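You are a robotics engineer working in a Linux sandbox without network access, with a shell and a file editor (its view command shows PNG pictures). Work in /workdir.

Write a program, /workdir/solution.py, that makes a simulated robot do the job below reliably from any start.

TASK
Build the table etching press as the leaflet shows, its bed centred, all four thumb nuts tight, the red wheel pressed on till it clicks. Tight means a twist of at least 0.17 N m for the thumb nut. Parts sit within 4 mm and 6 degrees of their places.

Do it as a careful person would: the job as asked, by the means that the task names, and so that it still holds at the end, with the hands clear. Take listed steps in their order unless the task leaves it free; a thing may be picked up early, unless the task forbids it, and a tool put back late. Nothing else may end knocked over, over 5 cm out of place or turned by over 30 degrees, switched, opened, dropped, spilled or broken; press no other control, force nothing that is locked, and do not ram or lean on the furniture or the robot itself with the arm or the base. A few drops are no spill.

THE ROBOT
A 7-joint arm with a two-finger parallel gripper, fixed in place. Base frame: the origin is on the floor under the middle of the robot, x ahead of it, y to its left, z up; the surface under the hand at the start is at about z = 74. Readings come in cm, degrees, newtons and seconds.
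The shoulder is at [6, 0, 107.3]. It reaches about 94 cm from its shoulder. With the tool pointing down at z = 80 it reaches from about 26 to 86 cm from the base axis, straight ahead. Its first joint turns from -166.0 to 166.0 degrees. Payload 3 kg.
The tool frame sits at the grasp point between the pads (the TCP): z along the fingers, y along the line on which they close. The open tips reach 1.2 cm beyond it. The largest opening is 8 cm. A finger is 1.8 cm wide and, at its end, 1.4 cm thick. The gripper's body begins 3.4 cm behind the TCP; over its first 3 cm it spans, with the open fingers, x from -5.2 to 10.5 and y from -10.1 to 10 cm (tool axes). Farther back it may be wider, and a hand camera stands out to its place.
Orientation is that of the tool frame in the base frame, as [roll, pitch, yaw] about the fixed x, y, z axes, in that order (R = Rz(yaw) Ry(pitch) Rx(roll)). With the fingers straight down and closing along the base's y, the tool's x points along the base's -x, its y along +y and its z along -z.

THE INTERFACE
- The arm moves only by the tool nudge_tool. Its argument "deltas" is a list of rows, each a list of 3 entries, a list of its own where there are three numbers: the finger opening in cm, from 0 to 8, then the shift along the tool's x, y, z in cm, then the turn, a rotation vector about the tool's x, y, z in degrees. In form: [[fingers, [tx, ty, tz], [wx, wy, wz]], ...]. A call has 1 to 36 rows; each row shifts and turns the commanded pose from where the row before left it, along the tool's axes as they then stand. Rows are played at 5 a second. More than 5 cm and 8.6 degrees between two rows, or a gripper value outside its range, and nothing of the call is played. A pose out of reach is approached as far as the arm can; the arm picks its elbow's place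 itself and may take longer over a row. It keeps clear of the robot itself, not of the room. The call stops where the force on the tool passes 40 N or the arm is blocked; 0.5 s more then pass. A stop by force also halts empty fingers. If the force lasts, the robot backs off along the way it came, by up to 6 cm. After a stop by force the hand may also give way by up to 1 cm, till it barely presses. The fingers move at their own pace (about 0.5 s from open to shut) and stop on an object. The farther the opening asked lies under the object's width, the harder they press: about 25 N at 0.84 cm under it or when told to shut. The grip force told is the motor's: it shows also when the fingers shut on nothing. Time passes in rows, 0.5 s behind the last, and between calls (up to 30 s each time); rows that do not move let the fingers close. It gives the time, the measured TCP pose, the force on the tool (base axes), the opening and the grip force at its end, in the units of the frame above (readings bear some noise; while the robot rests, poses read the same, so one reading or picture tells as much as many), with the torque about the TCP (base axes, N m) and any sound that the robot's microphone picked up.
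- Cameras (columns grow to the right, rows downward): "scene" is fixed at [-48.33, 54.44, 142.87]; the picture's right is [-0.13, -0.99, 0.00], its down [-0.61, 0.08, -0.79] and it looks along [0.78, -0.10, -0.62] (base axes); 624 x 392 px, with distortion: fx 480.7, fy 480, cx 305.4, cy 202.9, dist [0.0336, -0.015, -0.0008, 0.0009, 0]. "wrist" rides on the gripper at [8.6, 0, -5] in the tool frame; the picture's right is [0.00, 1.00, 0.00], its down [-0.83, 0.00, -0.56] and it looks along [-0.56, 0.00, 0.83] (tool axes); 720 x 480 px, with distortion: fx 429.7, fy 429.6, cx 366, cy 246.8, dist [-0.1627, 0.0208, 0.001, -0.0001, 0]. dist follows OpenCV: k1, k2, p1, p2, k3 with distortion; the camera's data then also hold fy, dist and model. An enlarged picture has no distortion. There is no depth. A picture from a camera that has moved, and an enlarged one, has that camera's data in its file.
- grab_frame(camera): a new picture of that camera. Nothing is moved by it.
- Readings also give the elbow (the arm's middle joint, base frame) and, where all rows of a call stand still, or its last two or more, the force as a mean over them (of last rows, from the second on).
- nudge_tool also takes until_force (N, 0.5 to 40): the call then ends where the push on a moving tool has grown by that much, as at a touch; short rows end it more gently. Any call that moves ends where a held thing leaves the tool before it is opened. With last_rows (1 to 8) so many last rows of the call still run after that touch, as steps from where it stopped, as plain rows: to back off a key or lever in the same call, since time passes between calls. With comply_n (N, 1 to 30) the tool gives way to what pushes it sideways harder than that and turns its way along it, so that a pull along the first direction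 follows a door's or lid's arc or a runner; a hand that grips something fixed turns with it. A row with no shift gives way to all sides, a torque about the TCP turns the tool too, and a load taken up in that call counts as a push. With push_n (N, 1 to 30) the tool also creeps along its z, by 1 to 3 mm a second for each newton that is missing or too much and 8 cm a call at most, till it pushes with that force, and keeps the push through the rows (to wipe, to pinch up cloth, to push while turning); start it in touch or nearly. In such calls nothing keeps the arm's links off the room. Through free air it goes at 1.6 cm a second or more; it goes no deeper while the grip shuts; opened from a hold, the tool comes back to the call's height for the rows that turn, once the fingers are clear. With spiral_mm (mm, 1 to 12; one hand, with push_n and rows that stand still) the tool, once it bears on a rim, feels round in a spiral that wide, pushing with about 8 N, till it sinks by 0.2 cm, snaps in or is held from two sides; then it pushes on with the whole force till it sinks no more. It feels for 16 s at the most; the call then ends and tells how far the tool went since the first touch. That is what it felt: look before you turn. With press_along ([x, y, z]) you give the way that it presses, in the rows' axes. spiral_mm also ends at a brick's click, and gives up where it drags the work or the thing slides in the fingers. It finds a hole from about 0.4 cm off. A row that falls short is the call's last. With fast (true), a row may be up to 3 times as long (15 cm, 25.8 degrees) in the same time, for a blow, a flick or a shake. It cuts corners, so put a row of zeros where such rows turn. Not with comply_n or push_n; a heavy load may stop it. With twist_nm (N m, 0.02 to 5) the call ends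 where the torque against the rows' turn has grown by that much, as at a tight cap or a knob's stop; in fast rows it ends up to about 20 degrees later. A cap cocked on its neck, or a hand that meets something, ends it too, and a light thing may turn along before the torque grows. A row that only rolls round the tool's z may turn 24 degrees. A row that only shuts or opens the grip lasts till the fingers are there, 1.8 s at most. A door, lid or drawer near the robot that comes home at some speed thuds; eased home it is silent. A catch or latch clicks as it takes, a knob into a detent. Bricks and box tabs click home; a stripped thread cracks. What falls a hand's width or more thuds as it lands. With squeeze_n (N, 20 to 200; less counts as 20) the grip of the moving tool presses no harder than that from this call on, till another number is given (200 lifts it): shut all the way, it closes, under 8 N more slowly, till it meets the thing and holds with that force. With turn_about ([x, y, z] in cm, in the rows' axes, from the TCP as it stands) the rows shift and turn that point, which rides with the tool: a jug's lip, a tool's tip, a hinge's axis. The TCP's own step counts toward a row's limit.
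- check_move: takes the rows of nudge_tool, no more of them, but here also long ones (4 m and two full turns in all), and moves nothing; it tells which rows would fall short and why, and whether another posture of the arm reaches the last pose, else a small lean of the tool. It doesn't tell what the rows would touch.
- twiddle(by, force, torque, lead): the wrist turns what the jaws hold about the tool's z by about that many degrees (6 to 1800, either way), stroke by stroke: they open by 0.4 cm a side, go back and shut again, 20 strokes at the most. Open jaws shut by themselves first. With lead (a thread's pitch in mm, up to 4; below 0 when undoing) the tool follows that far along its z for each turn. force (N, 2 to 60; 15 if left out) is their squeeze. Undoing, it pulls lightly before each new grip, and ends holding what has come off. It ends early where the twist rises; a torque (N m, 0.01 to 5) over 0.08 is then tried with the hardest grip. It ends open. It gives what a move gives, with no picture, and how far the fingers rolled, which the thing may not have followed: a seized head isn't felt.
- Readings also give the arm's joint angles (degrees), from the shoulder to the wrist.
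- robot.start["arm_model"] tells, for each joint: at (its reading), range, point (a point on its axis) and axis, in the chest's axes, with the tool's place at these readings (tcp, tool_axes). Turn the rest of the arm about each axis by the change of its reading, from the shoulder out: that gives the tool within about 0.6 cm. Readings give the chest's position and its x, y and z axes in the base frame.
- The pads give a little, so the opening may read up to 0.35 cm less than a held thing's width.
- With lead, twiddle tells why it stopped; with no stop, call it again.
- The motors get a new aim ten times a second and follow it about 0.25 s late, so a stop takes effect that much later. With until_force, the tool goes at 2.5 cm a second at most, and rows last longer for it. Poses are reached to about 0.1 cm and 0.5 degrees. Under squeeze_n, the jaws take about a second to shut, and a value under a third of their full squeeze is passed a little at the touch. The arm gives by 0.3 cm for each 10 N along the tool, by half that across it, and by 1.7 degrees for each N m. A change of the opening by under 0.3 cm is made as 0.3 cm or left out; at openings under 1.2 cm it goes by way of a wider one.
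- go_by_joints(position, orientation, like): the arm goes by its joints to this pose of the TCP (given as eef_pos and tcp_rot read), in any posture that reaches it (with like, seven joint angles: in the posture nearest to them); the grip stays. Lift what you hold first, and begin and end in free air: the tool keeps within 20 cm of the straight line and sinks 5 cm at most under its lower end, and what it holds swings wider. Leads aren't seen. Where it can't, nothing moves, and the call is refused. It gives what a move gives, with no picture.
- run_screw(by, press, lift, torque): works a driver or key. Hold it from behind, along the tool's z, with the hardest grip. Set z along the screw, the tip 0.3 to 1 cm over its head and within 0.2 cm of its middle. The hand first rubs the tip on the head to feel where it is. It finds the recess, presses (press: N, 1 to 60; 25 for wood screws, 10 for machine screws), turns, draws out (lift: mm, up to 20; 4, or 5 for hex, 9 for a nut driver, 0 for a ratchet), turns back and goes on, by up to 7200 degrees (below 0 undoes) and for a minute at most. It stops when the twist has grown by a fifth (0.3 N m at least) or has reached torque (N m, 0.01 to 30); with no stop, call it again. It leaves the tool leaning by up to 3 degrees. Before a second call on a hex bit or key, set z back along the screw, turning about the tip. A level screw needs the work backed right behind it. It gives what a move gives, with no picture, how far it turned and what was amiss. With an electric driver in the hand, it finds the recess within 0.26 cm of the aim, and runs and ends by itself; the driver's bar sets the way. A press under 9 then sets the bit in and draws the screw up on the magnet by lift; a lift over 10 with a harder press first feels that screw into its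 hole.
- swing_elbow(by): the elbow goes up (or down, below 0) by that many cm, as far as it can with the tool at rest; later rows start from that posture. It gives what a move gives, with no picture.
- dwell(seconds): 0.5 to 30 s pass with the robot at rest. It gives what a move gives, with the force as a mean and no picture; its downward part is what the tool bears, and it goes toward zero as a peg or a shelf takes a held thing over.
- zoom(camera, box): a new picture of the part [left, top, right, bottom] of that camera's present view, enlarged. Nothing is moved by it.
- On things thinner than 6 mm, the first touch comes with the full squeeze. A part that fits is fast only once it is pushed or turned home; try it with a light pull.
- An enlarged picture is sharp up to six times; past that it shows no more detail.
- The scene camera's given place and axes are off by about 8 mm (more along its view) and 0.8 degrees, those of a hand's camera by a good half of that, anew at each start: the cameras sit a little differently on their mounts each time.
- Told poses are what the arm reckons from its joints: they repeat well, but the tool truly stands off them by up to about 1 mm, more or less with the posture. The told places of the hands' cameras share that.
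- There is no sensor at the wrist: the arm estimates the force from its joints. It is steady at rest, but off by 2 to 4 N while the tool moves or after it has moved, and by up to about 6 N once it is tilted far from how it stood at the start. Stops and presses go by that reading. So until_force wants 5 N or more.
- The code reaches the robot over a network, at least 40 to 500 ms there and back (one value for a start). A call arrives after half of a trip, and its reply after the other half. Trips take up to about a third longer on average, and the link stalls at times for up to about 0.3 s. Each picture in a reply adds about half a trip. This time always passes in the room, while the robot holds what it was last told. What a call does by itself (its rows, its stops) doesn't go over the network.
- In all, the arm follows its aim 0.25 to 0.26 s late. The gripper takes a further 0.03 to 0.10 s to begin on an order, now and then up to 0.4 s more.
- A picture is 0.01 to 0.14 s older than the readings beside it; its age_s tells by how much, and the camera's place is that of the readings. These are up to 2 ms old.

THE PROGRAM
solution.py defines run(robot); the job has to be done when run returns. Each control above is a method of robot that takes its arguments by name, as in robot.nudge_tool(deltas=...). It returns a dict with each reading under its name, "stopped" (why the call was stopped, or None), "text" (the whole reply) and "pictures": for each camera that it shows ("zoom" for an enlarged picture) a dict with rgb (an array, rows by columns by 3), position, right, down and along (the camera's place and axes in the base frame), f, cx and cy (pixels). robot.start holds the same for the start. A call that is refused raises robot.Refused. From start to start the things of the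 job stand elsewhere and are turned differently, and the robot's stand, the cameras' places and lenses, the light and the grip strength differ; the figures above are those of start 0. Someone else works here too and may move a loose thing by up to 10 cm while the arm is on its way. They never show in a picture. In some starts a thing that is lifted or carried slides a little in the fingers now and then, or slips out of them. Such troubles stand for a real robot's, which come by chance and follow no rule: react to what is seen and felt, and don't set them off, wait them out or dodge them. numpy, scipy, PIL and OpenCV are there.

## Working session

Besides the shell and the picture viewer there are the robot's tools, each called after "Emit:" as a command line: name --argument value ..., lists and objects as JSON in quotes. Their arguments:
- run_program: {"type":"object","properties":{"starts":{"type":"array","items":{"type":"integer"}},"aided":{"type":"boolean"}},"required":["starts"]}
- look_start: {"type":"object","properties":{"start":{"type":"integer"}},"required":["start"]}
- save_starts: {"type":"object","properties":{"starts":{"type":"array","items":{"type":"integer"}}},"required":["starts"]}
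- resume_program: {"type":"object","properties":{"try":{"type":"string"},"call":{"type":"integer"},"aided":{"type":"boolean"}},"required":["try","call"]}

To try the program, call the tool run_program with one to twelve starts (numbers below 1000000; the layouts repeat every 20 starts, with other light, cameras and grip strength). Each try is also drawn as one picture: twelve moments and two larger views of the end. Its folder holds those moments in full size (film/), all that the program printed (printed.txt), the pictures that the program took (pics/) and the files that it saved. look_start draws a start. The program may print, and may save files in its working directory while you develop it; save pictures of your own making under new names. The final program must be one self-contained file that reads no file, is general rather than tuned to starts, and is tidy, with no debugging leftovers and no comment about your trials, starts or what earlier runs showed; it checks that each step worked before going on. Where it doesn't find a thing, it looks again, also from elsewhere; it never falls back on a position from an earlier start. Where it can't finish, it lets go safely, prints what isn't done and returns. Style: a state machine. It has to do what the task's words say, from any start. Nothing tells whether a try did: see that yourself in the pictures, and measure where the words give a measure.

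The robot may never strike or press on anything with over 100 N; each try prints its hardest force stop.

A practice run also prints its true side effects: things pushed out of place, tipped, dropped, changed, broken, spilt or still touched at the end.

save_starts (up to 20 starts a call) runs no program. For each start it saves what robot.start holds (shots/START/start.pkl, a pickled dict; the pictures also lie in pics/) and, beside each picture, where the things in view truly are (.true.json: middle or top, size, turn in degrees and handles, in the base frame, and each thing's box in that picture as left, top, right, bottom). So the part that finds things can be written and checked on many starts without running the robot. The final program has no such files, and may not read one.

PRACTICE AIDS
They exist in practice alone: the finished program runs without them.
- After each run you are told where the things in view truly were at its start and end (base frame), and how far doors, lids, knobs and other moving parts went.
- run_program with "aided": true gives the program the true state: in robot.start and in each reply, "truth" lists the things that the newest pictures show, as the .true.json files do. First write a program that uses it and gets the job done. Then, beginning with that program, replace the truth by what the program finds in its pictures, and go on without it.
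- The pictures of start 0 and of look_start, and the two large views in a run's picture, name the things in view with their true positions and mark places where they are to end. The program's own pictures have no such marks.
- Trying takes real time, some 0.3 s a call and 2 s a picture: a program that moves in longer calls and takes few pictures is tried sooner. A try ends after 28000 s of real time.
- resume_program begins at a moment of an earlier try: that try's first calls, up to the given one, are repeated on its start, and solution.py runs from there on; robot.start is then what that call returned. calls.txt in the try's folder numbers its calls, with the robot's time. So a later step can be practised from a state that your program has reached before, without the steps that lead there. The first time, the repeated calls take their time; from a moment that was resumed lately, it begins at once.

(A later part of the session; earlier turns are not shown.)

```bash
cd /workdir && cat src/20_view.py src/25_search.py
```

```text
# ---------------------------------------------------------------------------
# Pictures, and the fitting of solids to their edges
# ---------------------------------------------------------------------------

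class View:
    """A picture with its camera. `screens` are (solid, pose) pairs that stand in the way."""

    def __init__(self, picture, mount_error=np.eye(4), screens=()):
        axes = np.array([picture["right"], picture["down"], picture["along"]]).T
        self.told = pose(picture["position"], Rotation.from_matrix(axes).as_matrix())
        self.correct(mount_error)
        self.screens = list(screens)
        self.focal = np.array([picture["f"], picture.get("fy", picture["f"])])
        self.centre = np.array([picture["cx"], picture["cy"]])
        self.rgb = np.ascontiguousarray(picture["rgb"], np.uint8)
        if picture.get("dist") is not None:
            K = np.array([[self.focal[0], 0, self.centre[0]], [0, self.focal[1], self.centre[1]], [0, 0, 1]])
            self.rgb = cv2.undistort(self.rgb, K, np.asarray(picture["dist"], float))
        self.size = np.array(self.rgb.shape[1::-1])
        self.tone = np.log(cv2.GaussianBlur(self.rgb.astype(np.float32), (0, 0), 0.8) + 40)

    def correct(self, mount_error):
        self.pose = self.told @ mount_error
        self.eye = self.pose[:3, 3]

    def project(self, points):
        local = (np.asarray(points) - self.eye) @ self.pose[:3, :3]
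        return local[..., :2] / np.maximum(local[..., 2:], 0.1) * self.focal + self.centre

    def ray(self, pixel):
        return unit(self.pose[:3, :3] @ np.r_[(np.asarray(pixel) - self.centre) / self.focal, 1])

    def at_height(self, pixel, height):
        ray = self.ray(pixel)
        return self.eye + ray * (height - self.eye[2]) / min(ray[2], -1e-3)

    def pixels_per_cm(self, point):
        return self.focal[0] / max((point - self.eye) @ self.pose[:3, 2], 1.0)

    def shows(self, points, border=3):
        pixels = self.project(points)
        shown = ((pixels > border) & (pixels < self.size - 1 - border)).all(axis=1)
        for solid, T in self.screens:
            back = inverse(T)
            shown &= ~solid.hides(apply(back, points), apply(back, self.eye), 0.06)
        return shown

    def edges_of(self, solid, T):
        """The solid's edge points in view: indices, places, pixels and normals in the picture."""
        index = solid.seen_edges(apply(inverse(T), self.eye))
        index = index[self.shows(apply(T, solid.points[index]))]
        points = apply(T, solid.points[index])
        pixels = self.project(points)
        along = self.project(points + 0.01 * solid.tangents[index] @ T[:3, :3].T) - pixels
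        keep = np.linalg.norm(along, axis=1) > 0.003 * self.pixels_per_cm(T[:3, 3])
        return index[keep], points[keep], pixels[keep], unit(along[keep])[:, ::-1] * (1, -1)

    def steps_across(self, pixels, normals, reach):
        """Offsets and strengths of the colour steps that lie along each normal."""
        offsets = np.arange(-reach - 2, reach + 3, dtype=float)
        grid = pixels[:, None] + offsets[:, None] * normals[:, None]
        side = (normals[:, ::-1] * (1, -1))[:, None]
        profile = sum(cv2.remap(self.tone, (grid + k * side).astype(np.float32), None, cv2.INTER_LINEAR,
                                borderMode=cv2.BORDER_REPLICATE) for k in (-3, -1.5, 0, 1.5, 3)) / 5
        slope = np.linalg.norm(profile[:, 2:] - profile[:, :-2], axis=2)
        before, here, after = slope[:, :-2], slope[:, 1:-1], slope[:, 2:]
        peak = (here >= before) & (here > after)
        fine = 0.5 * (before - after) / np.minimum(before - 2 * here + after, -1e-6)
        return offsets[2:-2] + np.where(peak, fine, 0), peak * here ** 2 / (here ** 2 + 0.1 ** 2)

    def pixel_rates(self, points, normals):
        """Pixels that each point moves along its normal for a cm along the base axes."""
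        local = (points - self.eye) @ self.pose[:3, :3]
        across = normals * self.focal / local[:, 2:]
        return np.c_[across, -(across * local[:, :2]).sum(1) / local[:, 2]] @ self.pose[:3, :3].T


def match_edges(view, solid, T, spread):
    """Pair the solid's edges with picture edges about `spread` cm away.

    Gives the points, their rates, the misses (both in units of the spread) and weights.
    """
    _, points, pixels, normals = view.edges_of(solid, T)
    if not len(points):
        return points, points, np.zeros(0), np.zeros(0)
    width = max(spread * view.pixels_per_cm(T[:3, 3]), 1.0)
    offsets, strengths = view.steps_across(pixels, normals, int(2.5 * width) + 1)
    likely = strengths * np.exp(-0.5 * (offsets / width) ** 2)
    misses = (likely ** 2 * offsets).sum(1) / ((likely ** 2).sum(1) + 1e-12)
    return points, view.pixel_rates(points, normals) / width, misses / width, likely.max(axis=1)


def fit_pose(views, solid, T, spreads, slack=(1.0, 30.0), axes=np.eye(3)):
    """Move a solid till its edges lie on those in the views; gives its pose and a score from 0 to 1.

    `slack` is how far (cm, degrees) it may well have to go, alike or for each of the `axes`.
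    """
    first = T
    stiffness = 3 / np.r_[np.ones(3) * slack[0], np.radians(np.ones(3) * slack[1])] ** 2
    score = 0.0
    for spread in spreads:
        points, rates, misses, weights = map(np.concatenate, zip(*[match_edges(v, solid, T, spread) for v in views]))
        if len(points) < 8:
            return T, 0.0
        J = np.c_[rates @ axes, np.cross(points - T[:3, 3], rates) @ axes]
        back = np.r_[(first - T)[:3, 3] @ axes, np.radians(rotvec_of(first @ inverse(T))) @ axes]
        step = np.linalg.solve((J.T * weights) @ J + np.diag(stiffness), (J.T * weights) @ misses + stiffness * back)
        T = pose(axes @ step[:3]) @ turned_in_place(T, spin(np.degrees(axes @ step[3:])))
        score = float(weights.mean())
    return T, score


def likeness(view, solid, T):
    """From 0 to 1: how well the picture bears out the solid's edges, in their worst direction."""
    normals, weights = view.edges_of(solid, T)[3], match_edges(view, solid, T, 0.06)[3]
    facing = (normals @ lathe([(1, 0)])[:, :2].T) ** 4
    return float((weights @ facing / (facing.sum(0) + 0.3)).min())


def evidence(views, solid, T):
    """Edges that the pictures bear out count for a pose, those that they lack against it."""
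    return sum((match_edges(view, solid, T, 0.05)[3] - 0.4).sum() for view in views)


def fit_mount(views, solid, T, mount_error, spreads, marks=()):
    """Fit an upright solid's place and the camera's error on its mount together.

    `marks` are (view, solid, pose) of things whose places are known.
    """
    for spread in spreads:
        normal, right = np.diag([0.1, 0.1, 0.1, 1, 4, 4, 4, 1e4, 1e4, 1e4]), np.zeros(10)
        for view, thing, place in [(view, solid, T) for view in views] + list(marks):
            view.correct(mount_error)
            points, rates, misses, weights = match_edges(view, thing, place, spread)
            local = rates @ view.pose[:3, :3]
            by_place = np.c_[rates, np.cross(points - T[:3, 3], rates)[:, 2]] * (thing is solid)
            J = np.c_[by_place, -local, -np.cross(apply(inverse(view.pose), points), local)]
            normal += (J.T * weights) @ J
            right += (J.T * weights) @ misses
        step = np.linalg.solve(normal, right)
        T = pose(step[:3]) @ turned_in_place(T, spin(Z * np.degrees(step[3])))
        mount_error = mount_error @ pose(step[4:7]) @ spin(np.degrees(step[7:]))
    for view in views:
        view.correct(mount_error)
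    return T, mount_error


def narrowing(first, last=0.04, rounds=10):
    return list(np.geomspace(first, last, rounds)) + [last]


# ---------------------------------------------------------------------------
# Colours, and the search for a solid in a picture
# ---------------------------------------------------------------------------

def ramp(value, zero, one):
    return np.clip((value - zero) / (one - zero), 0, 1)


def channels(rgb):
    return cv2.split(rgb.astype(np.float32) + 30)


def green(rgb):
    hue, saturation, _ = cv2.split(cv2.cvtColor(rgb.astype(np.float32) / 255, cv2.COLOR_RGB2HSV))
    return ramp(np.abs(hue - 150), 50, 30) * ramp(saturation, 0.1, 0.25)


def brassy(rgb):
    r, g, b = channels(rgb)
    return ramp((2 * g - r - b) / g, 0.03, 0.18) * ramp(r / g, 0.9, 0.98)


def gleaming(rgb):
    return brassy(rgb) + 1.5 * np.log(channels(rgb)[1] / 180)


def white(rgb):
    return 2.5 * np.log(np.minimum.reduce(channels(rgb)) / 180)


def dark(rgb):
    return -2.5 * np.log(np.maximum.reduce(channels(rgb)) / 180)


def red(rgb):
    r, g, _ = channels(rgb)
    return ramp(r / g, 1.35, 1.7)


def brown(rgb):
    r, g, b = channels(rgb)
    return ramp(r / g, 1.03, 1.12) * ramp((r + b) / g, 1.9, 2.15)


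def contrast(inside, outside):
    """From -1 to 1: how cleanly a colour is stronger inside. Each side is its mean and its mean square."""
    lead = inside[..., 0] - outside[..., 0]
    scatter = sum(side[..., 1] - side[..., 0] ** 2 for side in (inside, outside))
    return lead / np.sqrt(lead ** 2 + 2 * scatter + 0.2 ** 2)


class Plan:
    """A level square of a picture, seen as from above: its colours and its edges by direction."""

    DIRECTIONS = 12

    def __init__(self, view, middle, half_cells, cell):
        self.view, self.middle, self.half, self.cell = view, np.asarray(middle, float), half_cells, cell
        ticks = np.arange(-half_cells, half_cells + 1) * cell
        ground = self.middle + np.dstack([*np.meshgrid(ticks, ticks), np.zeros((len(ticks), len(ticks)))])
        pixels = view.project(ground).astype(np.float32)
        smooth = cv2.GaussianBlur(view.rgb, (0, 0), max(0.6, 0.4 * cell * view.pixels_per_cm(self.middle)))
        self.rgb = cv2.remap(smooth, pixels, None, cv2.INTER_LINEAR, borderMode=cv2.BORDER_REPLICATE)
        self.shown = ((pixels > 2) & (pixels < view.size - 3)).all(axis=2)
        tone = np.log(self.rgb.astype(np.float32) + 40)
        dx, dy = cv2.Sobel(tone, -1, 1, 0) / 4, cv2.Sobel(tone, -1, 0, 1) / 4
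        xx, yy, xy = (dx * dx).sum(2), (dy * dy).sum(2), (dx * dy).sum(2)
        strength = self.shown * (xx + yy) / (xx + yy + 0.1 ** 2)
        direction = np.arctan2(2 * xy, xx - yy) / 2
        self.edges = []
        for k in range(self.DIRECTIONS):
            own = (strength * np.cos(direction - k * np.pi / self.DIRECTIONS) ** 8).astype(np.float32)
            self.edges.append(0.3 * own + 0.7 * cv2.dilate(own, np.ones((3, 3))))

    def tint(self, colour):
        layer = colour(self.rgb).astype(np.float32)
        return np.dstack([layer, layer ** 2])

    def peaks(self, layer, count, apart):
        """The places of a layer's highest values, with these values."""
        layer = (layer * self.shown).astype(np.float32)
        for _ in range(count):
            y, x = np.unravel_index(layer.argmax(), layer.shape)
            yield float(layer[y, x]), self.middle + np.array([x - self.half, y - self.half, 0]) * self.cell
            cv2.circle(layer, (int(x), int(y)), int(apart / self.cell), -1, -1)

    def cells(self, points):
        """Where points show, in cells from the middle."""
        rays = points - self.view.eye
        ground = self.view.eye + rays * (self.middle[2] - self.view.eye[2]) / rays[:, 2:]
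        return (ground - self.middle)[:, :2] / self.cell

    def scores(self, solid, T, tint, reach):
        """How well the solid fits at each shift of up to `reach` cells from pose T."""
        def mean_over(layers, cells):
            corners = np.clip(np.round(cells).astype(int) + self.half - reach, 0, 2 * (self.half - reach))
            size = 2 * reach + 1
            return sum(layer[y:y + size, x:x + size] for layer, (x, y) in zip(layers, corners)) / len(cells)

        def some(items, count):
            return items[np.linspace(0, len(items) - 1, count).astype(int)]

        index = some(solid.seen_edges(apply(inverse(T), self.view.eye)), 90)
        points = apply(T, solid.points[index])
        cells = self.cells(points)
        along = self.cells(points + 0.01 * solid.tangents[index] @ T[:3, :3].T) - cells
        kinds = np.round(np.arctan2(along[:, 0], -along[:, 1]) * self.DIRECTIONS / np.pi).astype(int)
        by_edges = mean_over([self.edges[k % self.DIRECTIONS] for k in kinds], cells)
        shape = np.zeros(self.shown.shape, np.uint8)
        for piece in solid.tinted:
            outline = cv2.convexHull(np.round(self.cells(apply(T, piece)) + self.half).astype(np.int32))
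            cv2.fillConvexPoly(shape, outline, 1)
        ring = cv2.dilate(shape, np.ones((7, 7))) - cv2.dilate(shape, np.ones((3, 3)))
        inside, outside = (mean_over([tint] * 50, some(np.argwhere(mask)[:, ::-1] - self.half, 50))
                           for mask in (shape, ring))
        return 0.6 * by_edges + 0.4 * contrast(inside, outside)


def search(view, solid, colour, turns, middle, reach, cell, peaks=1):
    """Try a solid in each of the turns within `reach` of a point; gives (score, pose), best first."""
    cells = int(np.ceil(reach / cell))
    slant = max(abs(unit(middle - view.eye)[2]), 0.4)
    plan = Plan(view, middle, cells + int(solid.radius / slant / cell) + 5, cell)
    tint = plan.tint(colour)
    found = []
    for turn in turns:
        T = pose(middle, turn[:3, :3])
        scores = plan.scores(solid, T, tint, cells)
        for _ in range(peaks):
            y, x = np.unravel_index(scores.argmax(), scores.shape)
            found.append((float(scores[y, x]), shift((x - cells) * cell, (y - cells) * cell, 0) @ T))
            cv2.circle(scores, (int(x), int(y)), int(2 / cell), -1, -1)
    return sorted(found, key=lambda item: -item[0])


def spot_frame(view, bench_height):
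    """The frame's rough pose from one picture, its y away from the robot, with a score."""
    plan = Plan(view, (0, 0, bench_height + 4), 100, 1.0)
    found = []
    for _, middle in plan.peaks(cv2.blur(green(plan.rgb) * plan.shown, (17, 17)), 3, 14):
        middle[2] = bench_height + BOARD_THICKNESS
        turns = [spin(Z * (bearing_of(middle) + angle)) for angle in range(-180, 0, 6)]
        found += search(view, FRAME, green, turns, middle, 7, 0.4)
    return max(found, key=lambda item: item[0])


def calibrate(views, marks, frame):
    """The frame's pose and the wrist camera's error on its mount, with the worst view's score."""
    seen = []
    for view in views:
        turns = [turned_in_place(frame, spin(Z * angle)) for angle in (-4, -2, 0, 2, 4)]
        rough = search(view, FRAME, green, turns, frame[:3, 3], 4, 0.25)[0][1]
        sight = unit(frame[:3, 3] - view.eye)
        fits = [fit_pose([view], FRAME, pose(depth * sight) @ rough, narrowing(0.4, 0.07), (2, 2))
                for depth in (-1.5, 0, 1.5)]
        seen.append(max(fits, key=lambda fit: fit[1])[0])
    rates = np.vstack([np.c_[np.eye(3), -view.pose[:3, :3]] for view in views])
    both = np.linalg.lstsq(rates, np.concatenate([apply(T, 5 * Z) - 5 * Z for T in seen]), rcond=None)[0]
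    frame = pose(both[:3]) @ spin(Z * bearing_of(np.median([T[:3, 0] for T in seen], axis=0)))
    frame, error = fit_mount(views, FRAME, frame, pose(both[3:]), narrowing(0.3, 0.06))
    frame, error = fit_mount(views, FRAME, frame, error, narrowing(0.12, rounds=14), marks)
    return frame, error, min(match_edges(view, FRAME, frame, 0.07)[3].mean() for view in views)
```

```bash
cd /workdir && cat src/30_arm.py src/40_kinds.py
```

```text
# ---------------------------------------------------------------------------
# The robot: its shape, its kinematics and its plain moves
# ---------------------------------------------------------------------------

FINGERS_DOWN = spin(Y * 180)
CAMERA_SLANT = 34.2
CLEAR_HEIGHT = 13.0
PAD_MIDDLE = 0.3
CAMERA = shift(8.6, 0, -5) @ spin(Y * -CAMERA_SLANT) @ spin(Z * 90)
HAND = Solid([
    np.vstack([box((-1.9, 1.9), (-10.1, 10.1), (-3.5,)), box((-2.9, 2.9), (-10.4, 10.4), (-11,))]),
    box((-5.2, -2.4), (-2, 2), (-9.1, -4.8)),
    apply(CAMERA, box((-2.1, 2.1), (-1.3, 1.3), (-2.7, 0))),
    np.vstack([box((2.4,), (-0.8, 0.8), (-9.3, -8)), box((8.3,), (-0.8, 0.8), (-7.2, -5.9))]),
    lathe([(7.5, -11), (7.5, -15), (5.5, -20)], 8)], 0.6)
FINGER = Solid([
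    np.vstack([box((-0.9, 0.9), (0, 1.45), (-0.6, 1.0)), box((-0.7, 0.7), (0, 1.45), (1.2,))]),
    np.vstack([box((-0.9, 0.9), (0.8, 1.6), (-0.6,)), box((-1.1, 1.1), (1.7, 2.65), (-2.3,))]),
    box((-1.1, 1.1), (1.2, 2.65), (-3.6, -2.3))], 0.2)
PAD_SIDE = Solid([box((0.87, 0.88), (-0.435, 0.435), (-0.58, 0.88))], 0.04)


def hand_bodies(tool, opening):
    """The hand's body and its two fingers as (solid, pose) pairs."""
    aside = shift(0, opening / 2, 0)
    return [(HAND, tool), (FINGER, tool @ aside), (FINGER, tool @ spin(Z * 180) @ aside)]


def pad_marks(view, tool, opening):
    """The pads' dark sides, which face the camera, as (view, solid, pose)."""
    view.screens = []
    return [(view, PAD_SIDE, tool @ shift(0, side * (opening / 2 + 0.435), 0)) for side in (-1, 1)]


def too_close(first, second, margin):
    """Whether two (solid, pose) pairs come within a margin of each other."""
    if np.linalg.norm(first[1][:3, 3] - second[1][:3, 3]) > first[0].radius + second[0].radius + margin:
        return False
    for (solid, T), (other, other_T) in ((first, second), (second, first)):
        points = apply(inverse(T) @ other_T, other.skin)
        near = ((points > solid.corners.min(0) - margin) & (points < solid.corners.max(0) + margin)).all(axis=1)
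        if near.any() and solid.distance(points[near]).min() < margin:
            return True
    return False


class Kinematics:
    def __init__(self, start, origin):
        model = start["arm_model"]
        chest = inverse(origin) @ pose(start["chest position"], np.array(start["chest axes"]).T)
        self.ahead = bearing_of(chest[:3, 0])
        self.zero, self.limits = np.array(model["at"]), np.array(model["range"])
        self.points, self.axes = apply(chest, model["point"]), unit(model["axis"]) @ chest[:3, :3].T
        self.tool = chest @ pose(model["tcp"], Rotation.from_matrix(np.array(model["tool_axes"]).T).as_matrix())

    def forward(self, joints):
        """The tool's pose, and each joint's axis and place."""
        turns = Rotation.from_rotvec(self.axes * (joints - self.zero)[:, None], degrees=True).as_matrix()
        R, t, axes, points = np.eye(3), np.zeros(3), [], []
        for turn, axis, point in zip(turns, self.axes, self.points):
            axes.append(R @ axis)
            points.append(R @ point + t)
            t, R = t + R @ (point - turn @ point), R @ turn
        return pose(t, R) @ self.tool, np.array(axes), np.array(points)

    def follow(self, target, joints, margin=3):
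        """Joint angles for a pose, near the given ones and with the same third joint, or None."""
        last = np.inf
        for round_ in range(40):
            tool, axes, points = self.forward(joints)
            error = np.r_[(target - tool)[:3, 3] / 30, np.radians(rotvec_of(target @ inverse(tool)))]
            size = np.linalg.norm(error)
            if size < 2e-3:
                return joints
            if round_ > 8 and size > 0.97 * last:
                break
            J = np.vstack([np.cross(axes, tool[:3, 3] - points).T / 30, axes.T]) * (1, 1, 0, 1, 1, 1, 1)
            step = np.degrees(J.T @ np.linalg.solve(J @ J.T + 1e-3 * np.eye(6), error))
            low = np.maximum(self.limits[:, 0] + margin, (-360, -360, -360, 30 + margin, -360, -360, -360))
            joints = np.clip(joints + step * min(1, 35 / np.abs(step).max()), low, self.limits[:, 1] - margin)
            last = size
        return None

    def solve(self, target, margin=5):
        """Joint angles for a pose with the elbow up, or None."""
        wrist = apply(target, -21 * Z) - self.points[0]
        if np.linalg.norm(wrist) > 81:
            return None
        heading = bearing_of(wrist)
        middle = self.limits[6].mean()
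        roll = (heading - bearing_of(target[:3, 1]) + 90 - middle + 180) % 360 + middle - 180
        waist = (heading - self.ahead + 180) % 360 - 180
        for swivel in (0, 35, -35):
            joints = self.follow(target, np.array([waist - swivel / 2, 20, swivel, 100, 0, 60, roll]), margin)
            if joints is not None:
                return joints
        return None


class Trouble(Exception):
    """A step did not go as planned."""


class Arm:
    """The robot's controls, with all poses in the axes of `origin`."""

    def __init__(self, robot):
        self.robot = robot
        self.reply = robot.start
        self.asked_opening = min(robot.start["opening"], 8.0)
        self.mount_error = np.eye(4)
        self.lens = View(robot.start["pictures"]["wrist"])
        self.origin = self.aim = np.eye(4)
        self.move_origin(np.eye(4))

    def move_origin(self, origin):
        self.origin = self.origin @ origin
        self.aim = inverse(origin) @ self.aim
        self.kinematics = Kinematics(self.robot.start, self.origin)
        self.read(self.reply)

    def read(self, reply):
        """Take in a reply; gives why its call was stopped, or None."""
        self.reply = reply
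        turn = Rotation.from_euler("xyz", reply["tcp_rot"], degrees=True).as_matrix()
        self.pose = inverse(self.origin) @ pose(reply["eef_pos"], turn)
        self.joints = np.array(reply["joint angles"], float)
        self.force = np.array(reply["ft_force"], float) @ self.origin[:3, :3]
        self.opening = reply["opening"]
        distance, angle = gap(self.aim, self.pose)
        if reply["stopped"] or distance > 0.4 or angle > 1.5:
            self.aim = self.pose
        return reply["stopped"]

    def rows_to(self, target, step):
        distance, angle = gap(self.aim, target)
        count = int(max(distance / step, angle / min(8.3, 4 * step))) + 1
        path = [blend(self.aim, target, k / count) for k in range(count + 1)]
        self.aim = target
        changes = [inverse(a) @ b for a, b in zip(path, path[1:])]
        return [[self.asked_opening, c[:3, 3].tolist(), rotvec_of(c).tolist()] for c in changes]

    def still_rows(self, count):
        return [[self.asked_opening, [0, 0, 0], [0, 0, 0]]] * count

    def play(self, rows, **options):
        for first in range(0, len(rows), 36):
            reply = self.robot.nudge_tool(deltas=rows[first:first + 36], **options)
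            if reply["stopped"]:
                break
        return self.read(reply)

    def move(self, target, step=3.0, **options):
        return self.play(self.rows_to(target, step), **options)

    def move_freely(self, target, step=3.0):
        if self.move(target, step):
            raise Trouble(f"a move was stopped: {self.reply['stopped']}")

    def set_fingers(self, opening):
        self.asked_opening = float(np.clip(opening, 0, 8))
        self.play(self.still_rows(3))

    def raised(self, tool, load=()):
        """The pose above `tool` at which the hand and its load (points in its axes) clear the press."""
        points = np.vstack([apply(T, solid.corners) for solid, T in hand_bodies(np.eye(4), 8)] + list(load))
        return pose(Z * max(0, CLEAR_HEIGHT - apply(tool, points)[:, 2].min())) @ tool

    def travel(self, target, load=()):
        """Go up, across by the joints in short legs, and down again."""
        start, end = self.raised(self.aim, load), self.raised(target, load)
        if gap(start, self.aim)[0] > 0.3:
            self.move_freely(start)
        first, last = self.joints, self.kinematics.solve(end)
        if last is None:
            raise Trouble("a pose is out of reach")
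        legs = int(gap(start, end)[0] / 25) + 1
        for share in np.arange(1, legs + 1) / legs:
            joints = first + share * (last - first)
            place = blend(start, end, share)[:3, 3]
            self.aim = end if share == 1 else self.raised(pose(place, self.kinematics.forward(joints)[0][:3, :3]), load)
            told = self.origin @ self.aim
            angles = Rotation.from_matrix(told[:3, :3]).as_euler("xyz", degrees=True)
            if self.read(self.robot.go_by_joints(
                    position=told[:3, 3].tolist(), orientation=angles.tolist(), like=joints.tolist())):
                raise Trouble(f"a move was stopped: {self.reply['stopped']}")
        if gap(self.aim, target)[0] > 0.05:
            self.move_freely(target)

    def picture(self, points=None):
        """A wrist picture without distortion, enlarged round the given points if there are any."""
        self.lens.told = self.pose @ CAMERA
        self.lens.correct(self.mount_error)
        size = self.lens.size
        pixels = np.array([(0, 0), size]) if points is None else self.lens.project(points)
        half = size / 2 * np.clip((np.ptp(pixels, axis=0) / size).max(), 1 / 5, 1)
        middle = np.clip((pixels.min(0) + pixels.max(0)) / 2, half, size - half)
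        corners = np.round(np.r_[middle - half, middle + half]).astype(int).tolist()
        view = View(self.robot.zoom(camera="wrist", box=corners)["pictures"]["zoom"])
        view.told, view.screens = self.lens.told, hand_bodies(self.pose, self.opening)[1:]
        view.correct(self.mount_error)
        return view


# ---------------------------------------------------------------------------
# The kinds of parts: how each may lie, how it is gripped and where it goes
# ---------------------------------------------------------------------------

@dataclass(eq=False)
class Grip:
    tool: np.ndarray
    width: float
    cost: float


def grips(closing, width, pads, leans, cost=0.0, back=0.0):
    """Grips that close along a part's x or y, with the pads' middle at each of `pads`, less `back`
    along the fingers. The hand comes from above, leaning about the closing line by each of `leans`."""
    upright = pose(rotation=np.array([np.cross(closing, -Z), closing, -Z]).T)
    return [Grip(pose(pad) @ spin(closing * lean) @ upright @ spin(Z * flip) @ pose(-(PAD_MIDDLE + back) * Z),
                 width, cost)
            for pad in pads for lean in leans for flip in (0, 180)]


def bearing_grips(height):
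    return (grips(X, 2.06, [(0, 1.3, height)], ALL_ROUND)
            + grips(X, 2.06, [(0, 1.3, 0), (0, 1.3, -height)], ALL_ROUND, cost=0.6)
            + grips(Y, 3.38, [(0.7, 0, 0)], ALL_ROUND, cost=1.0))


def turns_about(axis, count):
    return [spin(axis * 360 * k / count) for k in range(count)]


@dataclass(eq=False)
class Kind:
    name: str
    solid: Solid
    colour: Callable
    seats: list          # where the parts of this kind end up
    ups: list            # (direction that may point up as it lies, range of yaws that differ)
    symmetries: list
    grips: list
    hover: float         # how far from its seat it is still clear of the press
    slide: float = 0.3   # how far it may slide home by itself where the hand cannot follow
    round: bool = False  # turned about its x

    @property
    def small(self):
        return self.solid.radius < 3.5

    def rests(self):
        """For each way in which it may lie, the turns in which it may then be found."""
        return [[spin(Z * yaw) @ swing(up, Z) for yaw in range(0, span, 15 if self.small else 4)]
                for up, span in self.ups]

    def settled(self, T):
        """The same pose; for a round part, the one with its z as far up as may be."""
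        up = T[2, :3]
        return T @ spin(X * -np.degrees(np.arctan2(up[1], up[2]))) if self.round else T


ALIKE = 0.35
ALL_ROUND = range(0, 360, 10)
BEARING_UPS = [(Z, 180), (-Z, 180), (X, 360), (Y, 360)]
SIDES = (-6.5, 6.5)
BRONZE_BEARINGS = Kind("bronze bearing", BRONZE, brassy, [(x, 0, 2.65) for x in SIDES], BEARING_UPS,
                       turns_about(Z, 2), bearing_grips(0.6), hover=7.8, slide=4.6)
DARK_ROLLER = Kind("dark roller", DRIVE_ROLLER, white, [(0, 0, 3.15)], [(Z, 360)], [np.eye(4)],
                   grips(Y, 3.0, [(x, 0, 0) for x in (-1.3, 1.3)], (0, -10, 10)), hover=7.0, round=True)
PRESS_BED = Kind("bed", BED, brown, [(0, 0, 5.95)], [(Z, 180)], turns_about(Z, 2),
                 grips(Y, 1.2, [(0, -9.4, 0.6)], (0,)), hover=7.0)
BRIGHT_ROLLER = Kind("bright roller", TOP_ROLLER, white, [(0, 0, 6.95)], [(Z, 180)], turns_about(Z, 2),
                     grips(Y, 3.0, [(0, 0, 0)], (0, -10, 10)), hover=3.2, round=True)
NYLON_BEARINGS = Kind("nylon bearing", NYLON, white, [(x, 0, 7.45) for x in SIDES], BEARING_UPS,
                      turns_about(Z, 2), bearing_grips(0.95), hover=3.3, slide=1.4)
YOKES = Kind("yoke", YOKE, dark, [(x, 0, 9.25) for x in SIDES], [(Z, 180)],
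             turns_about(Z, 2) + [spin(X * 180), spin(Y * 180)], grips(X, 1.8, [(0, 0, 0.68)], (0,)), hover=2.7)
THUMB_NUTS = Kind("thumb nut", NUT, gleaming, [(x, y, 10.4) for x, y in STUDS], [(Z, 30), (-Z, 30), (X, 360)],
                  turns_about(Z, 12), grips(X, 2.415, [(0, 0, 0.25)], range(0, 181, 10), back=0.35), hover=1.9)
RED_WHEEL = Kind("wheel", WHEEL, red, [(9.2, 0, 3.15)], [(Z, 360), (X, 1), (-X, 1)], turns_about(X, 12),
                 grips(Y, 5.38, [(0.48, 0, 0)], range(-90, 91, 10)), hover=2.8, round=True)
KINDS = [BRONZE_BEARINGS, DARK_ROLLER, PRESS_BED, BRIGHT_ROLLER, NYLON_BEARINGS, YOKES, THUMB_NUTS, RED_WHEEL]


@dataclass(eq=False)
class Part:
    kind: Kind
    pose: np.ndarray
    views: list
    seat: tuple = None

    @property
    def body(self):
        return self.kind.solid, self.pose

    @property
    def place(self):
        return self.pose[:3, 3]


def colour_fits(view, kind, T):
    """Whether the part is as brassy in the picture as its kind; a nut may also glare white."""
    points = apply(T, 0.8 * kind.solid.skin)
    x, y = np.round(view.project(points[view.shows(points)])).astype(int).T
    if kind is THUMB_NUTS or not len(x):
        return True
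    return (brassy(view.rgb[None, y, x]).mean() > 0.4) == (kind is BRONZE_BEARINGS)


def identify(views, kind, place, known=()):
    """The pose of a part near a place that best explains the views, or None if the last one lacks it."""
    solid, guesses, groups = kind.solid, list(known), kind.rests()
    if kind.small:
        groups += [[spin(22 * axis) @ turn for turn in group for axis in lathe([(1, 0)], 6)] for group in groups]
    for view, group in itertools.product(views[-2:], groups):
        found = search(view, solid, kind.colour, group, place, 1.6, 0.1 if kind.small else 0.15)
        guesses += [fit_pose([view], solid, T, narrowing(0.25, 0.06, 6))[0] for _, T in found[:3]]
    fits = [fit_pose(views, solid, T, narrowing(0.25, 0.05, 7))[0] for T in guesses]
    best = kind.settled(max(fits, key=lambda T: evidence(views, solid, T)))
    return best if likeness(views[-1], solid, best) > ALIKE and colour_fits(views[-1], kind, best) else None
```

```bash
cd /workdir && cat src/50_bench.py src/60_plans.py src/70_job.py; cat dev/build.sh dev/hook.py
```

```text
# ---------------------------------------------------------------------------
# What lies where on the bench, and looking for it
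# ---------------------------------------------------------------------------

FIXTURES = [(solid, np.eye(4)) for solid in (BENCH, BOARD, CHOCKS, FRAME)]


def trespass(tool):
    """How far the hand reaches towards the leaflet behind the board or the cloths beside it."""
    x, y, z = apply(tool, HAND.corners).T
    cloths = np.minimum.reduce([np.abs(x) - 35, y - 3, 5 - z])
    return max((y - 15 - 0.3 * z).max(), cloths.max(), 0)


def viewpoint(point, distance, bearing, slant):
    """The tool's pose from which the camera looks at a point along a bearing, so far off straight down."""
    camera_at_point = pose(point) @ spin(Z * bearing) @ spin(Y * (CAMERA_SLANT - slant)) @ FINGERS_DOWN
    return camera_at_point @ pose(-apply(CAMERA, Z * distance))


def around(points, margin):
    return (np.reshape(points, (-1, 1, 3)) + margin * np.vstack([np.eye(3), -np.eye(3)])).reshape(-1, 3)


class Bench:
    def __init__(self, arm):
        self.arm = arm
        self.parts = []

    def bodies(self, but=None):
        return FIXTURES + [part.body for part in self.parts if part is not but]

    def blocks(self, bodies, margin, but=None):
        return any(too_close(body, other, margin) for other in self.bodies(but) for body in bodies)

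    def missing(self, kind):
        return len(kind.seats) - sum(part.kind is kind for part in self.parts)

    def picture_of(self, part, margin=1.5):
        view = self.arm.picture(around(apply(part.pose, part.kind.solid.corners), margin))
        view.screens += self.screens_near(part)
        return view

    def screens_near(self, part):
        return [(solid, T) for solid, T in self.bodies(part)[3:]
                if gap(T, part.pose)[0] < 1.5 * solid.radius + part.kind.solid.radius + 2]

    def go_to_first(self, tools):
        for tool in tools:
            if (trespass(tool) == 0 and self.arm.kinematics.solve(tool) is not None
                    and not self.blocks(hand_bodies(tool, self.arm.opening), 1.5)):
                return self.arm.travel(tool)
        raise Trouble("no viewpoint is in reach")

    def face(self, point, distance, bearing, slant):
        """Aim the camera at a point, as nearly in the given way as the arm can."""
        changes = sorted(itertools.product((0, 20, -20, 40, -40), (0, 10, -10, 20, 30)), key=np.linalg.norm)
        self.go_to_first(viewpoint(point, distance, bearing + turn, slant + tilt) for turn, tilt in changes)

    def look_at(self, part, margin=2.5):
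        """A picture of a part from where it is least hidden, and from another side than the last one."""
        solid, screens = part.kind.solid, self.screens_near(part)
        outward = bearing_of(part.place - self.arm.kinematics.points[0])
        choices = []
        for turn, slant in itertools.product(range(-135, 136, 27), (10, 22, 34, 46)):
            tool = viewpoint(part.place, 21 + 0.7 * solid.radius, outward + turn, slant)
            eye = (tool @ CAMERA)[:3, 3]
            points = apply(part.pose, solid.points[solid.seen_edges(apply(inverse(part.pose), eye))[::4]])
            hidden = np.zeros(len(points), bool)
            for screen, T in screens:
                hidden |= screen.hides(apply(inverse(T), points), apply(inverse(T), eye))
            apart = min([angle_between(eye - part.place, view.eye - part.place) for view in part.views[-2:]] + [45])
            choices.append((3 * hidden.mean() - apart / 30 + abs(turn) / 200 + abs(slant - 25) / 60, tool))
        self.go_to_first(tool for _, tool in sorted(choices, key=lambda choice: choice[0]))
        return self.picture_of(part, margin)

    def survey(self, stations, bearing, thorough):
        """Look round each station, along a bearing, for all parts that are missing."""
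        tiles = []
        for x, y in stations:
            self.face((x, y, 0), 42, bearing, 10)
            view = self.arm.picture()
            tiles += [(view, np.array([x + dx, y + dy, 1.2])) for dx in (-8, 8) for dy in (-11, 9)]
        for kind in sorted(KINDS, key=lambda kind: -kind.solid.radius):
            if self.missing(kind):
                hits = [(score, T, view.eye) for view, middle in tiles for score, T in search(
                    view, kind.solid, kind.colour, sum(kind.rests(), []), middle, 10.5, 0.2, peaks=3)]
                self.follow_up(kind, sorted(hits, key=lambda hit: -hit[0]), thorough)

    def follow_up(self, kind, hits, thorough):
        """Take a close look at the best hits till all parts of a kind are found."""
        passed, looks = [], len(kind.seats) + 3
        for score, T, eye in hits:
            if score < 0.4 or not looks or not self.missing(kind):
                break
            if any(np.linalg.norm(T[:3, 3] - place) < 2 for place in passed):
                continue
            passed.append(T[:3, 3])
            part = Part(kind, pose(self.in_front(T[:3, 3], eye), T[:3, :3]), [])
            if self.is_known(part) or (part.place[2] > T[2, 3] and not thorough):
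                continue
            looks -= 1
            part.views.append(self.look_at(part))
            part.pose = identify(part.views, kind, part.place)
            if part.pose is not None and not self.is_known(part):
                self.parts.append(part)

    def clearance(self, points):
        return np.min([solid.distance(apply(inverse(T), points)) for solid, T in self.bodies()[3:]], axis=0)

    def in_front(self, place, eye):
        """A place, drawn towards the eye till it is in front of the frame and the known parts."""
        line = place + np.arange(0, 14, 0.25)[:, None] * unit(eye - place)
        inside = np.flatnonzero(self.clearance(line[:-4]) < 0)
        return line[inside.max() + 4] if len(inside) else place

    def is_known(self, part):
        beside = [np.linalg.norm((other.place - part.place)[:2]) for other in self.parts if other.kind.small]
        return min(beside, default=9) < 1.5 or self.clearance(part.place[None])[0] < 0.1


# ---------------------------------------------------------------------------
# Planning: how to take a part, how to bring it to its seat, and where to put it down
# ---------------------------------------------------------------------------

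RUN_UP = 7.0
RELEASE = 0.5


def lean_of(tool):
    return angle_between(tool[:3, 2], -Z)


def awkwardness(tool):
    roll = abs(90 - angle_between(tool[:3, 1], Z))
    return lean_of(tool) / 40 + roll / 40 + trespass(tool)


def entry_of(kind):
    """The way out of a part's seat."""
    return X if kind is RED_WHEEL else Z


@dataclass
class Pick:
    tool: np.ndarray
    width: float
    opening: float
    held: np.ndarray     # the part's pose in the tool's axes


@dataclass
class Fit:
    seated: np.ndarray   # the part's pose at the end
    short: float         # how far from there it has to be let go


class Planner:
    def __init__(self, bench):
        self.bench = bench

    def reaches(self, *tools):
        return all(self.bench.arm.kinematics.solve(tool) is not None for tool in tools)

    def fit(self, part, seat, held, width):
        """How a part that is held in a given way gets to its seat, or None."""
        kind, entry = part.kind, entry_of(part.kind)
        wanted = unit((-1, 0, -1)) if kind is RED_WHEEL else -Z
        most = 8 if kind is THUMB_NUTS else 25
        choices = [pose(seat) @ symmetry for symmetry in kind.symmetries]
        inward = unit(self.bench.arm.kinematics.points[0] * (1, 1, 0))
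        for seated in sorted(choices, key=lambda seated: -(seated @ inverse(held))[:3, 0] @ inward):
            tool = seated @ inverse(held)
            if angle_between(tool[:3, 2], wanted) > most:
                continue
            for short in np.arange(0, kind.slide + 0.01, 0.15):
                last = pose(short * entry) @ tool
                if not self.bench.blocks(hand_bodies(last, width + RELEASE), 0.12, part):
                    if self.reaches(last, pose(kind.hover * entry) @ tool):
                        return Fit(seated, short)
                    break
        return None

    def picks(self, part):
        """All ways to take a part, the handiest first, not yet checked for room."""
        choices = []
        for symmetry, grip in itertools.product(part.kind.symmetries, part.kind.grips):
            held = inverse(symmetry @ grip.tool)
            tool = part.pose @ inverse(held)
            closing = tool[:3, 1]
            if tool[2, 2] > -0.45 or tool[2, 0] < -0.6 or abs(closing[2]) > 0.6:
                continue
            levelled = turned_in_place(tool, swing(closing, closing * (1, 1, 0)))
            slope = gap(tool, levelled)[1]
            for share, lift in itertools.product((0, 0.5, 1) if slope > 5 else (1,), (0, 0.25)):
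                eased = pose(lift * Z) @ blend(tool, levelled, share)
                cost = grip.cost + awkwardness(eased) + share * slope / 12 + 2 * lift + lean_of(inverse(held)) / 40
                cost += 0.8 * (part.kind.small and held[0, 3] < -0.5)
                for spare, extra in ((1.6, 0), (0.7, 0.5)):
                    choices.append((cost + extra, Pick(eased, grip.width, grip.width + spare, held)))
        outward = unit((part.place - self.bench.arm.kinematics.points[0]) * (1, 1, 0))
        return [pick for _, pick in sorted(choices, key=lambda c: c[0] + 0.3 * c[1].tool[:3, 0] @ outward)]

    def has_room(self, part, tool, opening):
        way = [tool @ pose(-back * Z) for back in (0, 1, 2.5, 4.5, RUN_UP)] + [pose(up * Z) @ tool for up in (1.5, 4)]
        for step in way:
            hand, *fingers = hand_bodies(step, opening)
            if self.bench.blocks([hand], 0.3, part) or self.bench.blocks(fingers, 0.08, part):
                return False
        return self.reaches(tool, way[4], self.bench.arm.raised(way[4]))

    def pick_to_fit(self, part, seat):
        """A way to take a part in which it can go straight to its seat, or None."""
        fits = {}
        for pick in self.picks(part):
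            key = pick.held.tobytes()
            if key not in fits:
                fits[key] = self.fit(part, seat, pick.held, pick.width)
            if fits[key] and self.has_room(part, pick.tool, pick.opening):
                return pick
        return None


# ---------------------------------------------------------------------------
# The job, as a state machine: each state is a method that gives the next one
# ---------------------------------------------------------------------------

BENCH_HEIGHT = 74.0


class Job:
    def __init__(self, robot):
        self.robot = robot
        self.arm = Arm(robot)
        self.bench = Bench(self.arm)
        self.planner = Planner(self.bench)
        self.steps = [(kind, seat) for kind in KINDS for seat in kind.seats]
        self.part = self.pick = self.held = self.lost_at = None

    def find_press(self):
        arm = self.arm
        score, frame = spot_frame(View(self.robot.start["pictures"]["scene"]), BENCH_HEIGHT)
        arm.move_origin(frame)
        self.bench.face((0, 0, 4), 34, 90, 15)
        view = arm.picture()
        arm.move_origin(search(view, FRAME, green, [spin(Z * yaw) for yaw in range(-15, 16, 2)], np.zeros(3), 8, 0.3)[0][1])
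        views = []
        for bearing, slant, distance in ((90, 5, 24), (160, 34, 23), (90, 48, 28), (20, 34, 23)):
            self.bench.face((0, 0, 6), distance, bearing, slant)
            views.append(arm.picture(around((0, 0, 6), 9.5)))
        marks = []
        for opening in (8, 1.5):
            arm.set_fingers(opening)
            view = arm.picture(apply(arm.pose, box((-1.5, 1.5), (-opening / 2 - 2, opening / 2 + 2), (-1.5, 2))))
            marks += pad_marks(view, arm.pose, arm.opening)
        frame, arm.mount_error, score = calibrate(views, marks, np.eye(4))
        print("calibrated", score)
        arm.move_origin(frame)
        return self.survey

    def survey(self):
        stations = [(x, -3) for x in (-32, 0, 32)] if self.lost_at is None else [self.lost_at]
        self.bench.survey(stations, 90, self.lost_at is not None)
        self.lost_at = None
        return self.choose

    def choose(self):
        if not self.steps:
            return None
        kind, seat = self.steps[0]
        loose = [part for part in self.bench.parts if part.kind is kind and part.seat is None]
        if not loose:
            return self.survey
        self.part = min(loose, key=lambda part: self.planner.pick_to_fit(part, seat) is None)
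        return self.locate

    def lose_part(self):
        print(f"The {self.part.kind.name} is not where it was; looking for it.")
        self.lost_at = self.part.place[:2] if self.held is None else self.arm.pose[:2, 3]
        self.bench.parts.remove(self.part)
        self.part = self.held = None
        return self.survey

    def locate(self):
        part = self.part
        part.views = part.views[-1:] + [self.bench.look_at(part)]
        found = identify(part.views, part.kind, part.place, [part.pose])
        if found is None:
            return self.lose_part()
        part.pose = found
        return self.take

    def measure_again(self):
        part = self.part
        part.views = part.views[-2:] + [self.bench.picture_of(part)]
        found, _ = fit_pose(part.views, part.kind.solid, part.pose, narrowing(0.2))
        found = part.kind.settled(found)
        if likeness(part.views[-1], part.kind.solid, found) < 0.7 * ALIKE:
            return False
        self.pick.tool = pose(((found - part.pose) @ inverse(self.pick.held))[:3, 3]) @ self.pick.tool
        part.pose = found
        return True

    def take(self):
        arm, part = self.arm, self.part
        self.pick = pick = self.planner.pick_to_fit(part, self.steps[0][1])
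        if pick is None:
            raise Trouble("no grip")
        arm.set_fingers(pick.opening)
        arm.travel(pick.tool @ pose(-RUN_UP * Z))
        if not self.measure_again():
            return self.lose_part()
        if arm.move(pick.tool, 1.0, until_force=9):
            raise Trouble("the fingers met something")
        if not self.measure_again():
            return self.lose_part()
        self.held = inverse(arm.pose) @ part.pose
        arm.set_fingers(0)
        if abs(arm.opening - pick.width + 0.15) > 0.4:
            raise Trouble("the fingers missed")
        arm.move_freely(pose(4 * Z) @ arm.aim, 1.0)
        self.measure_held()
        return self.fit

    def measure_held(self):
        arm, part = self.arm, self.part
        part.pose = arm.pose @ self.held
        view = self.bench.picture_of(part)
        part.pose, score = fit_pose([view], part.kind.solid, part.pose, narrowing(0.3, 0.03), ((0.5, 0.2, 0.5), (5, 20, 5)), arm.pose[:3, :3])
        part.pose = part.kind.settled(part.pose)
        self.held = inverse(arm.pose) @ part.pose
        return score

    def fit(self):
        arm, part = self.arm, self.part
        kind, seat = self.steps[0]
        entry = entry_of(kind)
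        plan = self.planner.fit(part, seat, self.held, self.pick.width)
        if plan is None:
            raise Trouble("no fit")
        arm.travel(pose((kind.hover + 0.5) * entry) @ plan.seated @ inverse(self.held), [apply(self.held, kind.solid.corners)])
        self.measure_held()
        view = arm.picture()
        view.screens += [other.body for other in self.bench.parts]
        frame, score = fit_pose([view], FRAME, np.eye(4), narrowing(0.12), (0.1, 0.05))
        print("frame at hover", frame[:3, 3].round(2), round(score, 2))
        plan = self.planner.fit(part, seat, self.held, self.pick.width)
        tool = pose(frame[:3, 3]) @ plan.seated @ inverse(self.held)
        arm.move_freely(pose(kind.hover * entry) @ tool, 1.0)
        stopped = arm.move(pose((plan.short or -0.3) * entry) @ tool, 0.25, until_force=14)
        left = (arm.pose - tool)[:3, 3] @ entry
        print("inserted", stopped, "left", round(left, 2), "short", plan.short, arm.force.round(1))
        self.measure_held()
        if kind is THUMB_NUTS:
            for _ in range(5):
                reply = self.robot.twiddle(by=1800, lead=1.0, torque=0.25)
                arm.read(reply)
                print(reply["text"])
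                arm.picture()
                if reply["stopped"]:
                    break
        if kind is RED_WHEEL:
            arm.move(pose(-1.0 * entry) @ tool, 0.15, until_force=30)
            print(arm.reply["text"])
            self.measure_held()
        arm.set_fingers(self.pick.width + RELEASE)
        arm.move_freely(arm.aim @ pose(-4 * Z), 1.0)
        self.held = None
        part.pose, part.views = plan.seated, []
        return self.check

    def check(self):
        part = self.part
        for _ in range(2):
            part.views.append(self.bench.look_at(part))
        found, score = fit_pose(part.views, part.kind.solid, part.pose, narrowing(0.3))
        print("check", part.kind.name, found[:3, 3].round(2), rotvec_of(found @ inverse(part.pose)).round(1), round(score, 2))
        part.seat = self.steps.pop(0)[1]
        return self.choose

    def recover(self):
        self.arm.set_fingers(self.pick.opening)
        return self.lose_part()


def run(robot):
    job = Job(robot)
    state = job.find_press
    while state:
        try:
            state = state()
        except Trouble as trouble:
            print(trouble)
            state = job.recover
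#!/bin/bash
# build.sh [final | RESUME_PKL]
cd /workdir
if [ "$1" = final ]; then cat src/[0-8]*.py > solution.py
else cat src/[0-8]*.py dev/hook.py > solution.py; [ -n "$1" ] && echo "_RESUME='$(realpath $1)'" >> solution.py; fi
python3 -c "exec(open('solution.py').read())" && wc -l solution.py


# --- dev only: logging, overlays, state snapshots
import pickle as _pk, time as _tm, os as _os, traceback as _tb, copy as _cp
np.set_printoptions(precision=2,suppress=True,linewidth=170)
_N=dict(calls=0,pic=0,t0=_tm.time()); _META=[]
class _Proxy:
    def __init__(s,r): s._r=r; s.start=r.start; s.Refused=r.Refused
    def __getattr__(s,n):
        if n.startswith('__'): raise AttributeError(n)
        f=getattr(s._r,n)
        def g(**k):
            _N['calls']+=1
            r=f(**k)
            if 'time_s' in r: _N['t']=r['time_s']
            snd=[l for l in r.get('text','').split('\n') if 'sound' in l.lower() or 'heard' in l.lower()]
            if r.get('stopped') or snd: print('   [call %d %s] stop: %s %s'%(_N['calls'],n,r.get('stopped'),snd or ''))
            return r
        return g
_pic=Arm.picture
def _picture(s,points=None):
    v=_pic(s,points); _N['pic']+=1; v.n=_N['pic']; v.tool=s.pose; v.opening=s.opening; v.E=s.mount_error; v.state=_N.get('state'); v.call=_N['calls']; v.drawn=[]
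    _META.append(v); return v
Arm.picture=_picture
def _vstate(v):
    d=dict(v.__dict__); d.pop('tone'); rgb=d.pop('rgb')
    if 'jpg' not in d: d['jpg']=v.jpg=cv2.imencode('.jpg',rgb,[cv2.IMWRITE_JPEG_QUALITY,97,cv2.IMWRITE_JPEG_SAMPLING_FACTOR,cv2.IMWRITE_JPEG_SAMPLING_FACTOR_444])[1]
    return d
def _vmake(d):
    v=View.__new__(View); v.__dict__.update(d); v.rgb=cv2.imdecode(d['jpg'],1); v.tone=np.log(cv2.GaussianBlur(v.rgb.astype(np.float32),(0,0),0.8)+40); return v
_G={k:v for k,v in list(globals().items()) if isinstance(v,(Solid,Kind))}; _GI={id(v):k for k,v in _G.items()}
def _flat(o,memo):
    if id(o) in _GI: return ('@g',_GI[id(o)])
    if isinstance(o,View): return ('@v',_flat(_vstate(o),memo))
    if isinstance(o,(Part,Pick,Fit)): return ('@o',type(o).__name__,id(o),_flat(o.__dict__,memo))
    if isinstance(o,dict): return ('@d',type(o),[(_flat(k,memo),_flat(v,memo)) for k,v in o.items()])
    if type(o) in (list,tuple): return type(o)(_flat(x,memo) for x in o)
    return o
def _unflat(o,memo):
    if type(o) is tuple and o and isinstance(o[0],str):
        if o[0]=='@g': return _G[o[1]]
        if o[0]=='@v': return _vmake(_unflat(o[1],memo))
        if o[0]=='@d': return o[1]({_unflat(k,memo):_unflat(v,memo) for k,v in o[2]})
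        if o[0]=='@o':
            if o[2] not in memo:
                c=globals()[o[1]]; x=memo[o[2]]=c.__new__(c); x.__dict__.update(_unflat(o[3],memo))
            return memo[o[2]]
    if type(o) in (list,tuple): return type(o)(_unflat(x,memo) for x in o)
    return o
def _pp(T): return '%s r%s'%(T[:3,3].round(2),rotvec_of(T).round(1))
def _wrap(name):
    f=getattr(Job,name)
    def g(s,*a,**k):
        _N['state']=name; _N['n']=_N.get('n',0)+1
        if _N['n']>_LIMIT: raise SystemExit('dev: too many states')
        print('== %s call %d pic %d t=%.0f real=%.0f %s'%(name,_N['calls'],_N['pic'],_N.get('t',0),_tm.time()-_N['t0'],(s.part.kind.name+' '+str(s.part.place)+' tilt %.0f'%angle_between(s.part.pose[:3,2],Z)) if s.part and name!='choose' else ''))
        if name in('choose','fit','survey'):
            st={k:v for k,v in s.__dict__.items() if k not in('robot','arm','bench','planner','find_press')}
            ar={k:v for k,v in s.arm.__dict__.items() if k not in('robot','kinematics','reply')}
            start={k:v for k,v in s.robot.start.items() if k!='pictures'}
            _pk.dump(_flat((name,st,ar,s.bench.parts,start,_N['pic']),{}),open('state_%04d.pkl'%_N['calls'],'wb'))
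        return f(s,*a,**k)
    g.__name__=name; setattr(Job,name,g)
_LIMIT=90
for _n in ('find_press','survey','choose','locate','take','carry','fit','check','set_down','tighten','press_home','press_wheel','inspect','finish','recover','give_up'):
    if hasattr(Job,_n): _wrap(_n)
_fit=fit_pose
def fit_pose(views,solid,T,*a,**k):
    r=_fit(views,solid,T,*a,**k)
    for v in views:
        if hasattr(v,'drawn'): v.drawn=[d for d in v.drawn if d[0] is not solid]+[(solid,r[0])]
    return r
_id=identify
def identify(views,kind,place,*a,**k):
    T=_id(views,kind,place,*a,**k); v=views[-1]
    if T is None: print('   identify pic',v.n,kind.name,np.array(place),'NONE %.2f'%_N.get('like',0))
    else:
        for w in views: w.drawn=[(kind.solid,T)]
        print('   identify pic',v.n,kind.name,T[:3,3],'tilt %.0f'%angle_between(T[:3,2],Z),np.array([likeness(w,kind.solid,T) for w in views]))
    return T
_lk=likeness
def likeness(v,solid,T):
    _N['like']=r=_lk(v,solid,T); v.drawn=[d for d in getattr(v,'drawn',[]) if d[0] is not solid]+[(solid,T)]; return r
def _log(name):
    f=getattr(Job,name)
    def g(s,*a,**k):
        p=s.part; P=p.pose; H=s.held; r=f(s,*a,**k)
        if name=='measure_held' and s.held is not None: print('   held pic',_N['pic'],r if isinstance(r,(bool,np.bool_)) else np.round(r,2),'like %.2f'%_N.get('like',0),'at',s.held[:3,3],'moved',(s.held-H)[:3,3],rotvec_of(s.held@inverse(H)).round(1),'open %.2f'%s.arm.opening,'grip',s.arm.reply['grip_force'])
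        else: print('  ',name,'pic',_N['pic'],r,'like %.2f'%_N.get('like',0),(p.pose-P)[:3,3],rotvec_of(p.pose@inverse(P)).round(1))
        return r
    setattr(Job,name,g)
_log('measure_again');_log('measure_held')
_run=run
_RESUME=None; _DEFAULTS=dict(lost_at=None)
def run(robot):
    robot=_Proxy(robot)
    if _RESUME:
        name,st,ar,parts,start,_N['pic']=_unflat(_pk.load(open(_RESUME,'rb')),{}); now=robot.start; robot.start=start; _N['calls']=int(_RESUME[-8:-4])
        def init(s,robot):
            s.robot=robot; s.arm=Arm.__new__(Arm); s.arm.__dict__.update(ar); s.arm.robot=robot; s.arm.reply=now if 'eef_pos' in now else robot._r.dwell(seconds=0.5); s.arm.move_origin(np.eye(4))
            s.bench=Bench(s.arm); s.bench.parts=parts; s.planner=Planner(s.bench); s.__dict__.update({**_DEFAULTS,**st}); s.find_press=getattr(s,name)
        Job.__init__=init
    try: _run(robot)
    except BaseException: print(_tb.format_exc()[-900:])
    print('END calls',_N['calls'],'pics',_N['pic'],'t',_N.get('t'),'real %.0f'%(_tm.time()-_N['t0']))
    _pk.dump(_flat(_META,{}),open('views.pkl','wb'))
```

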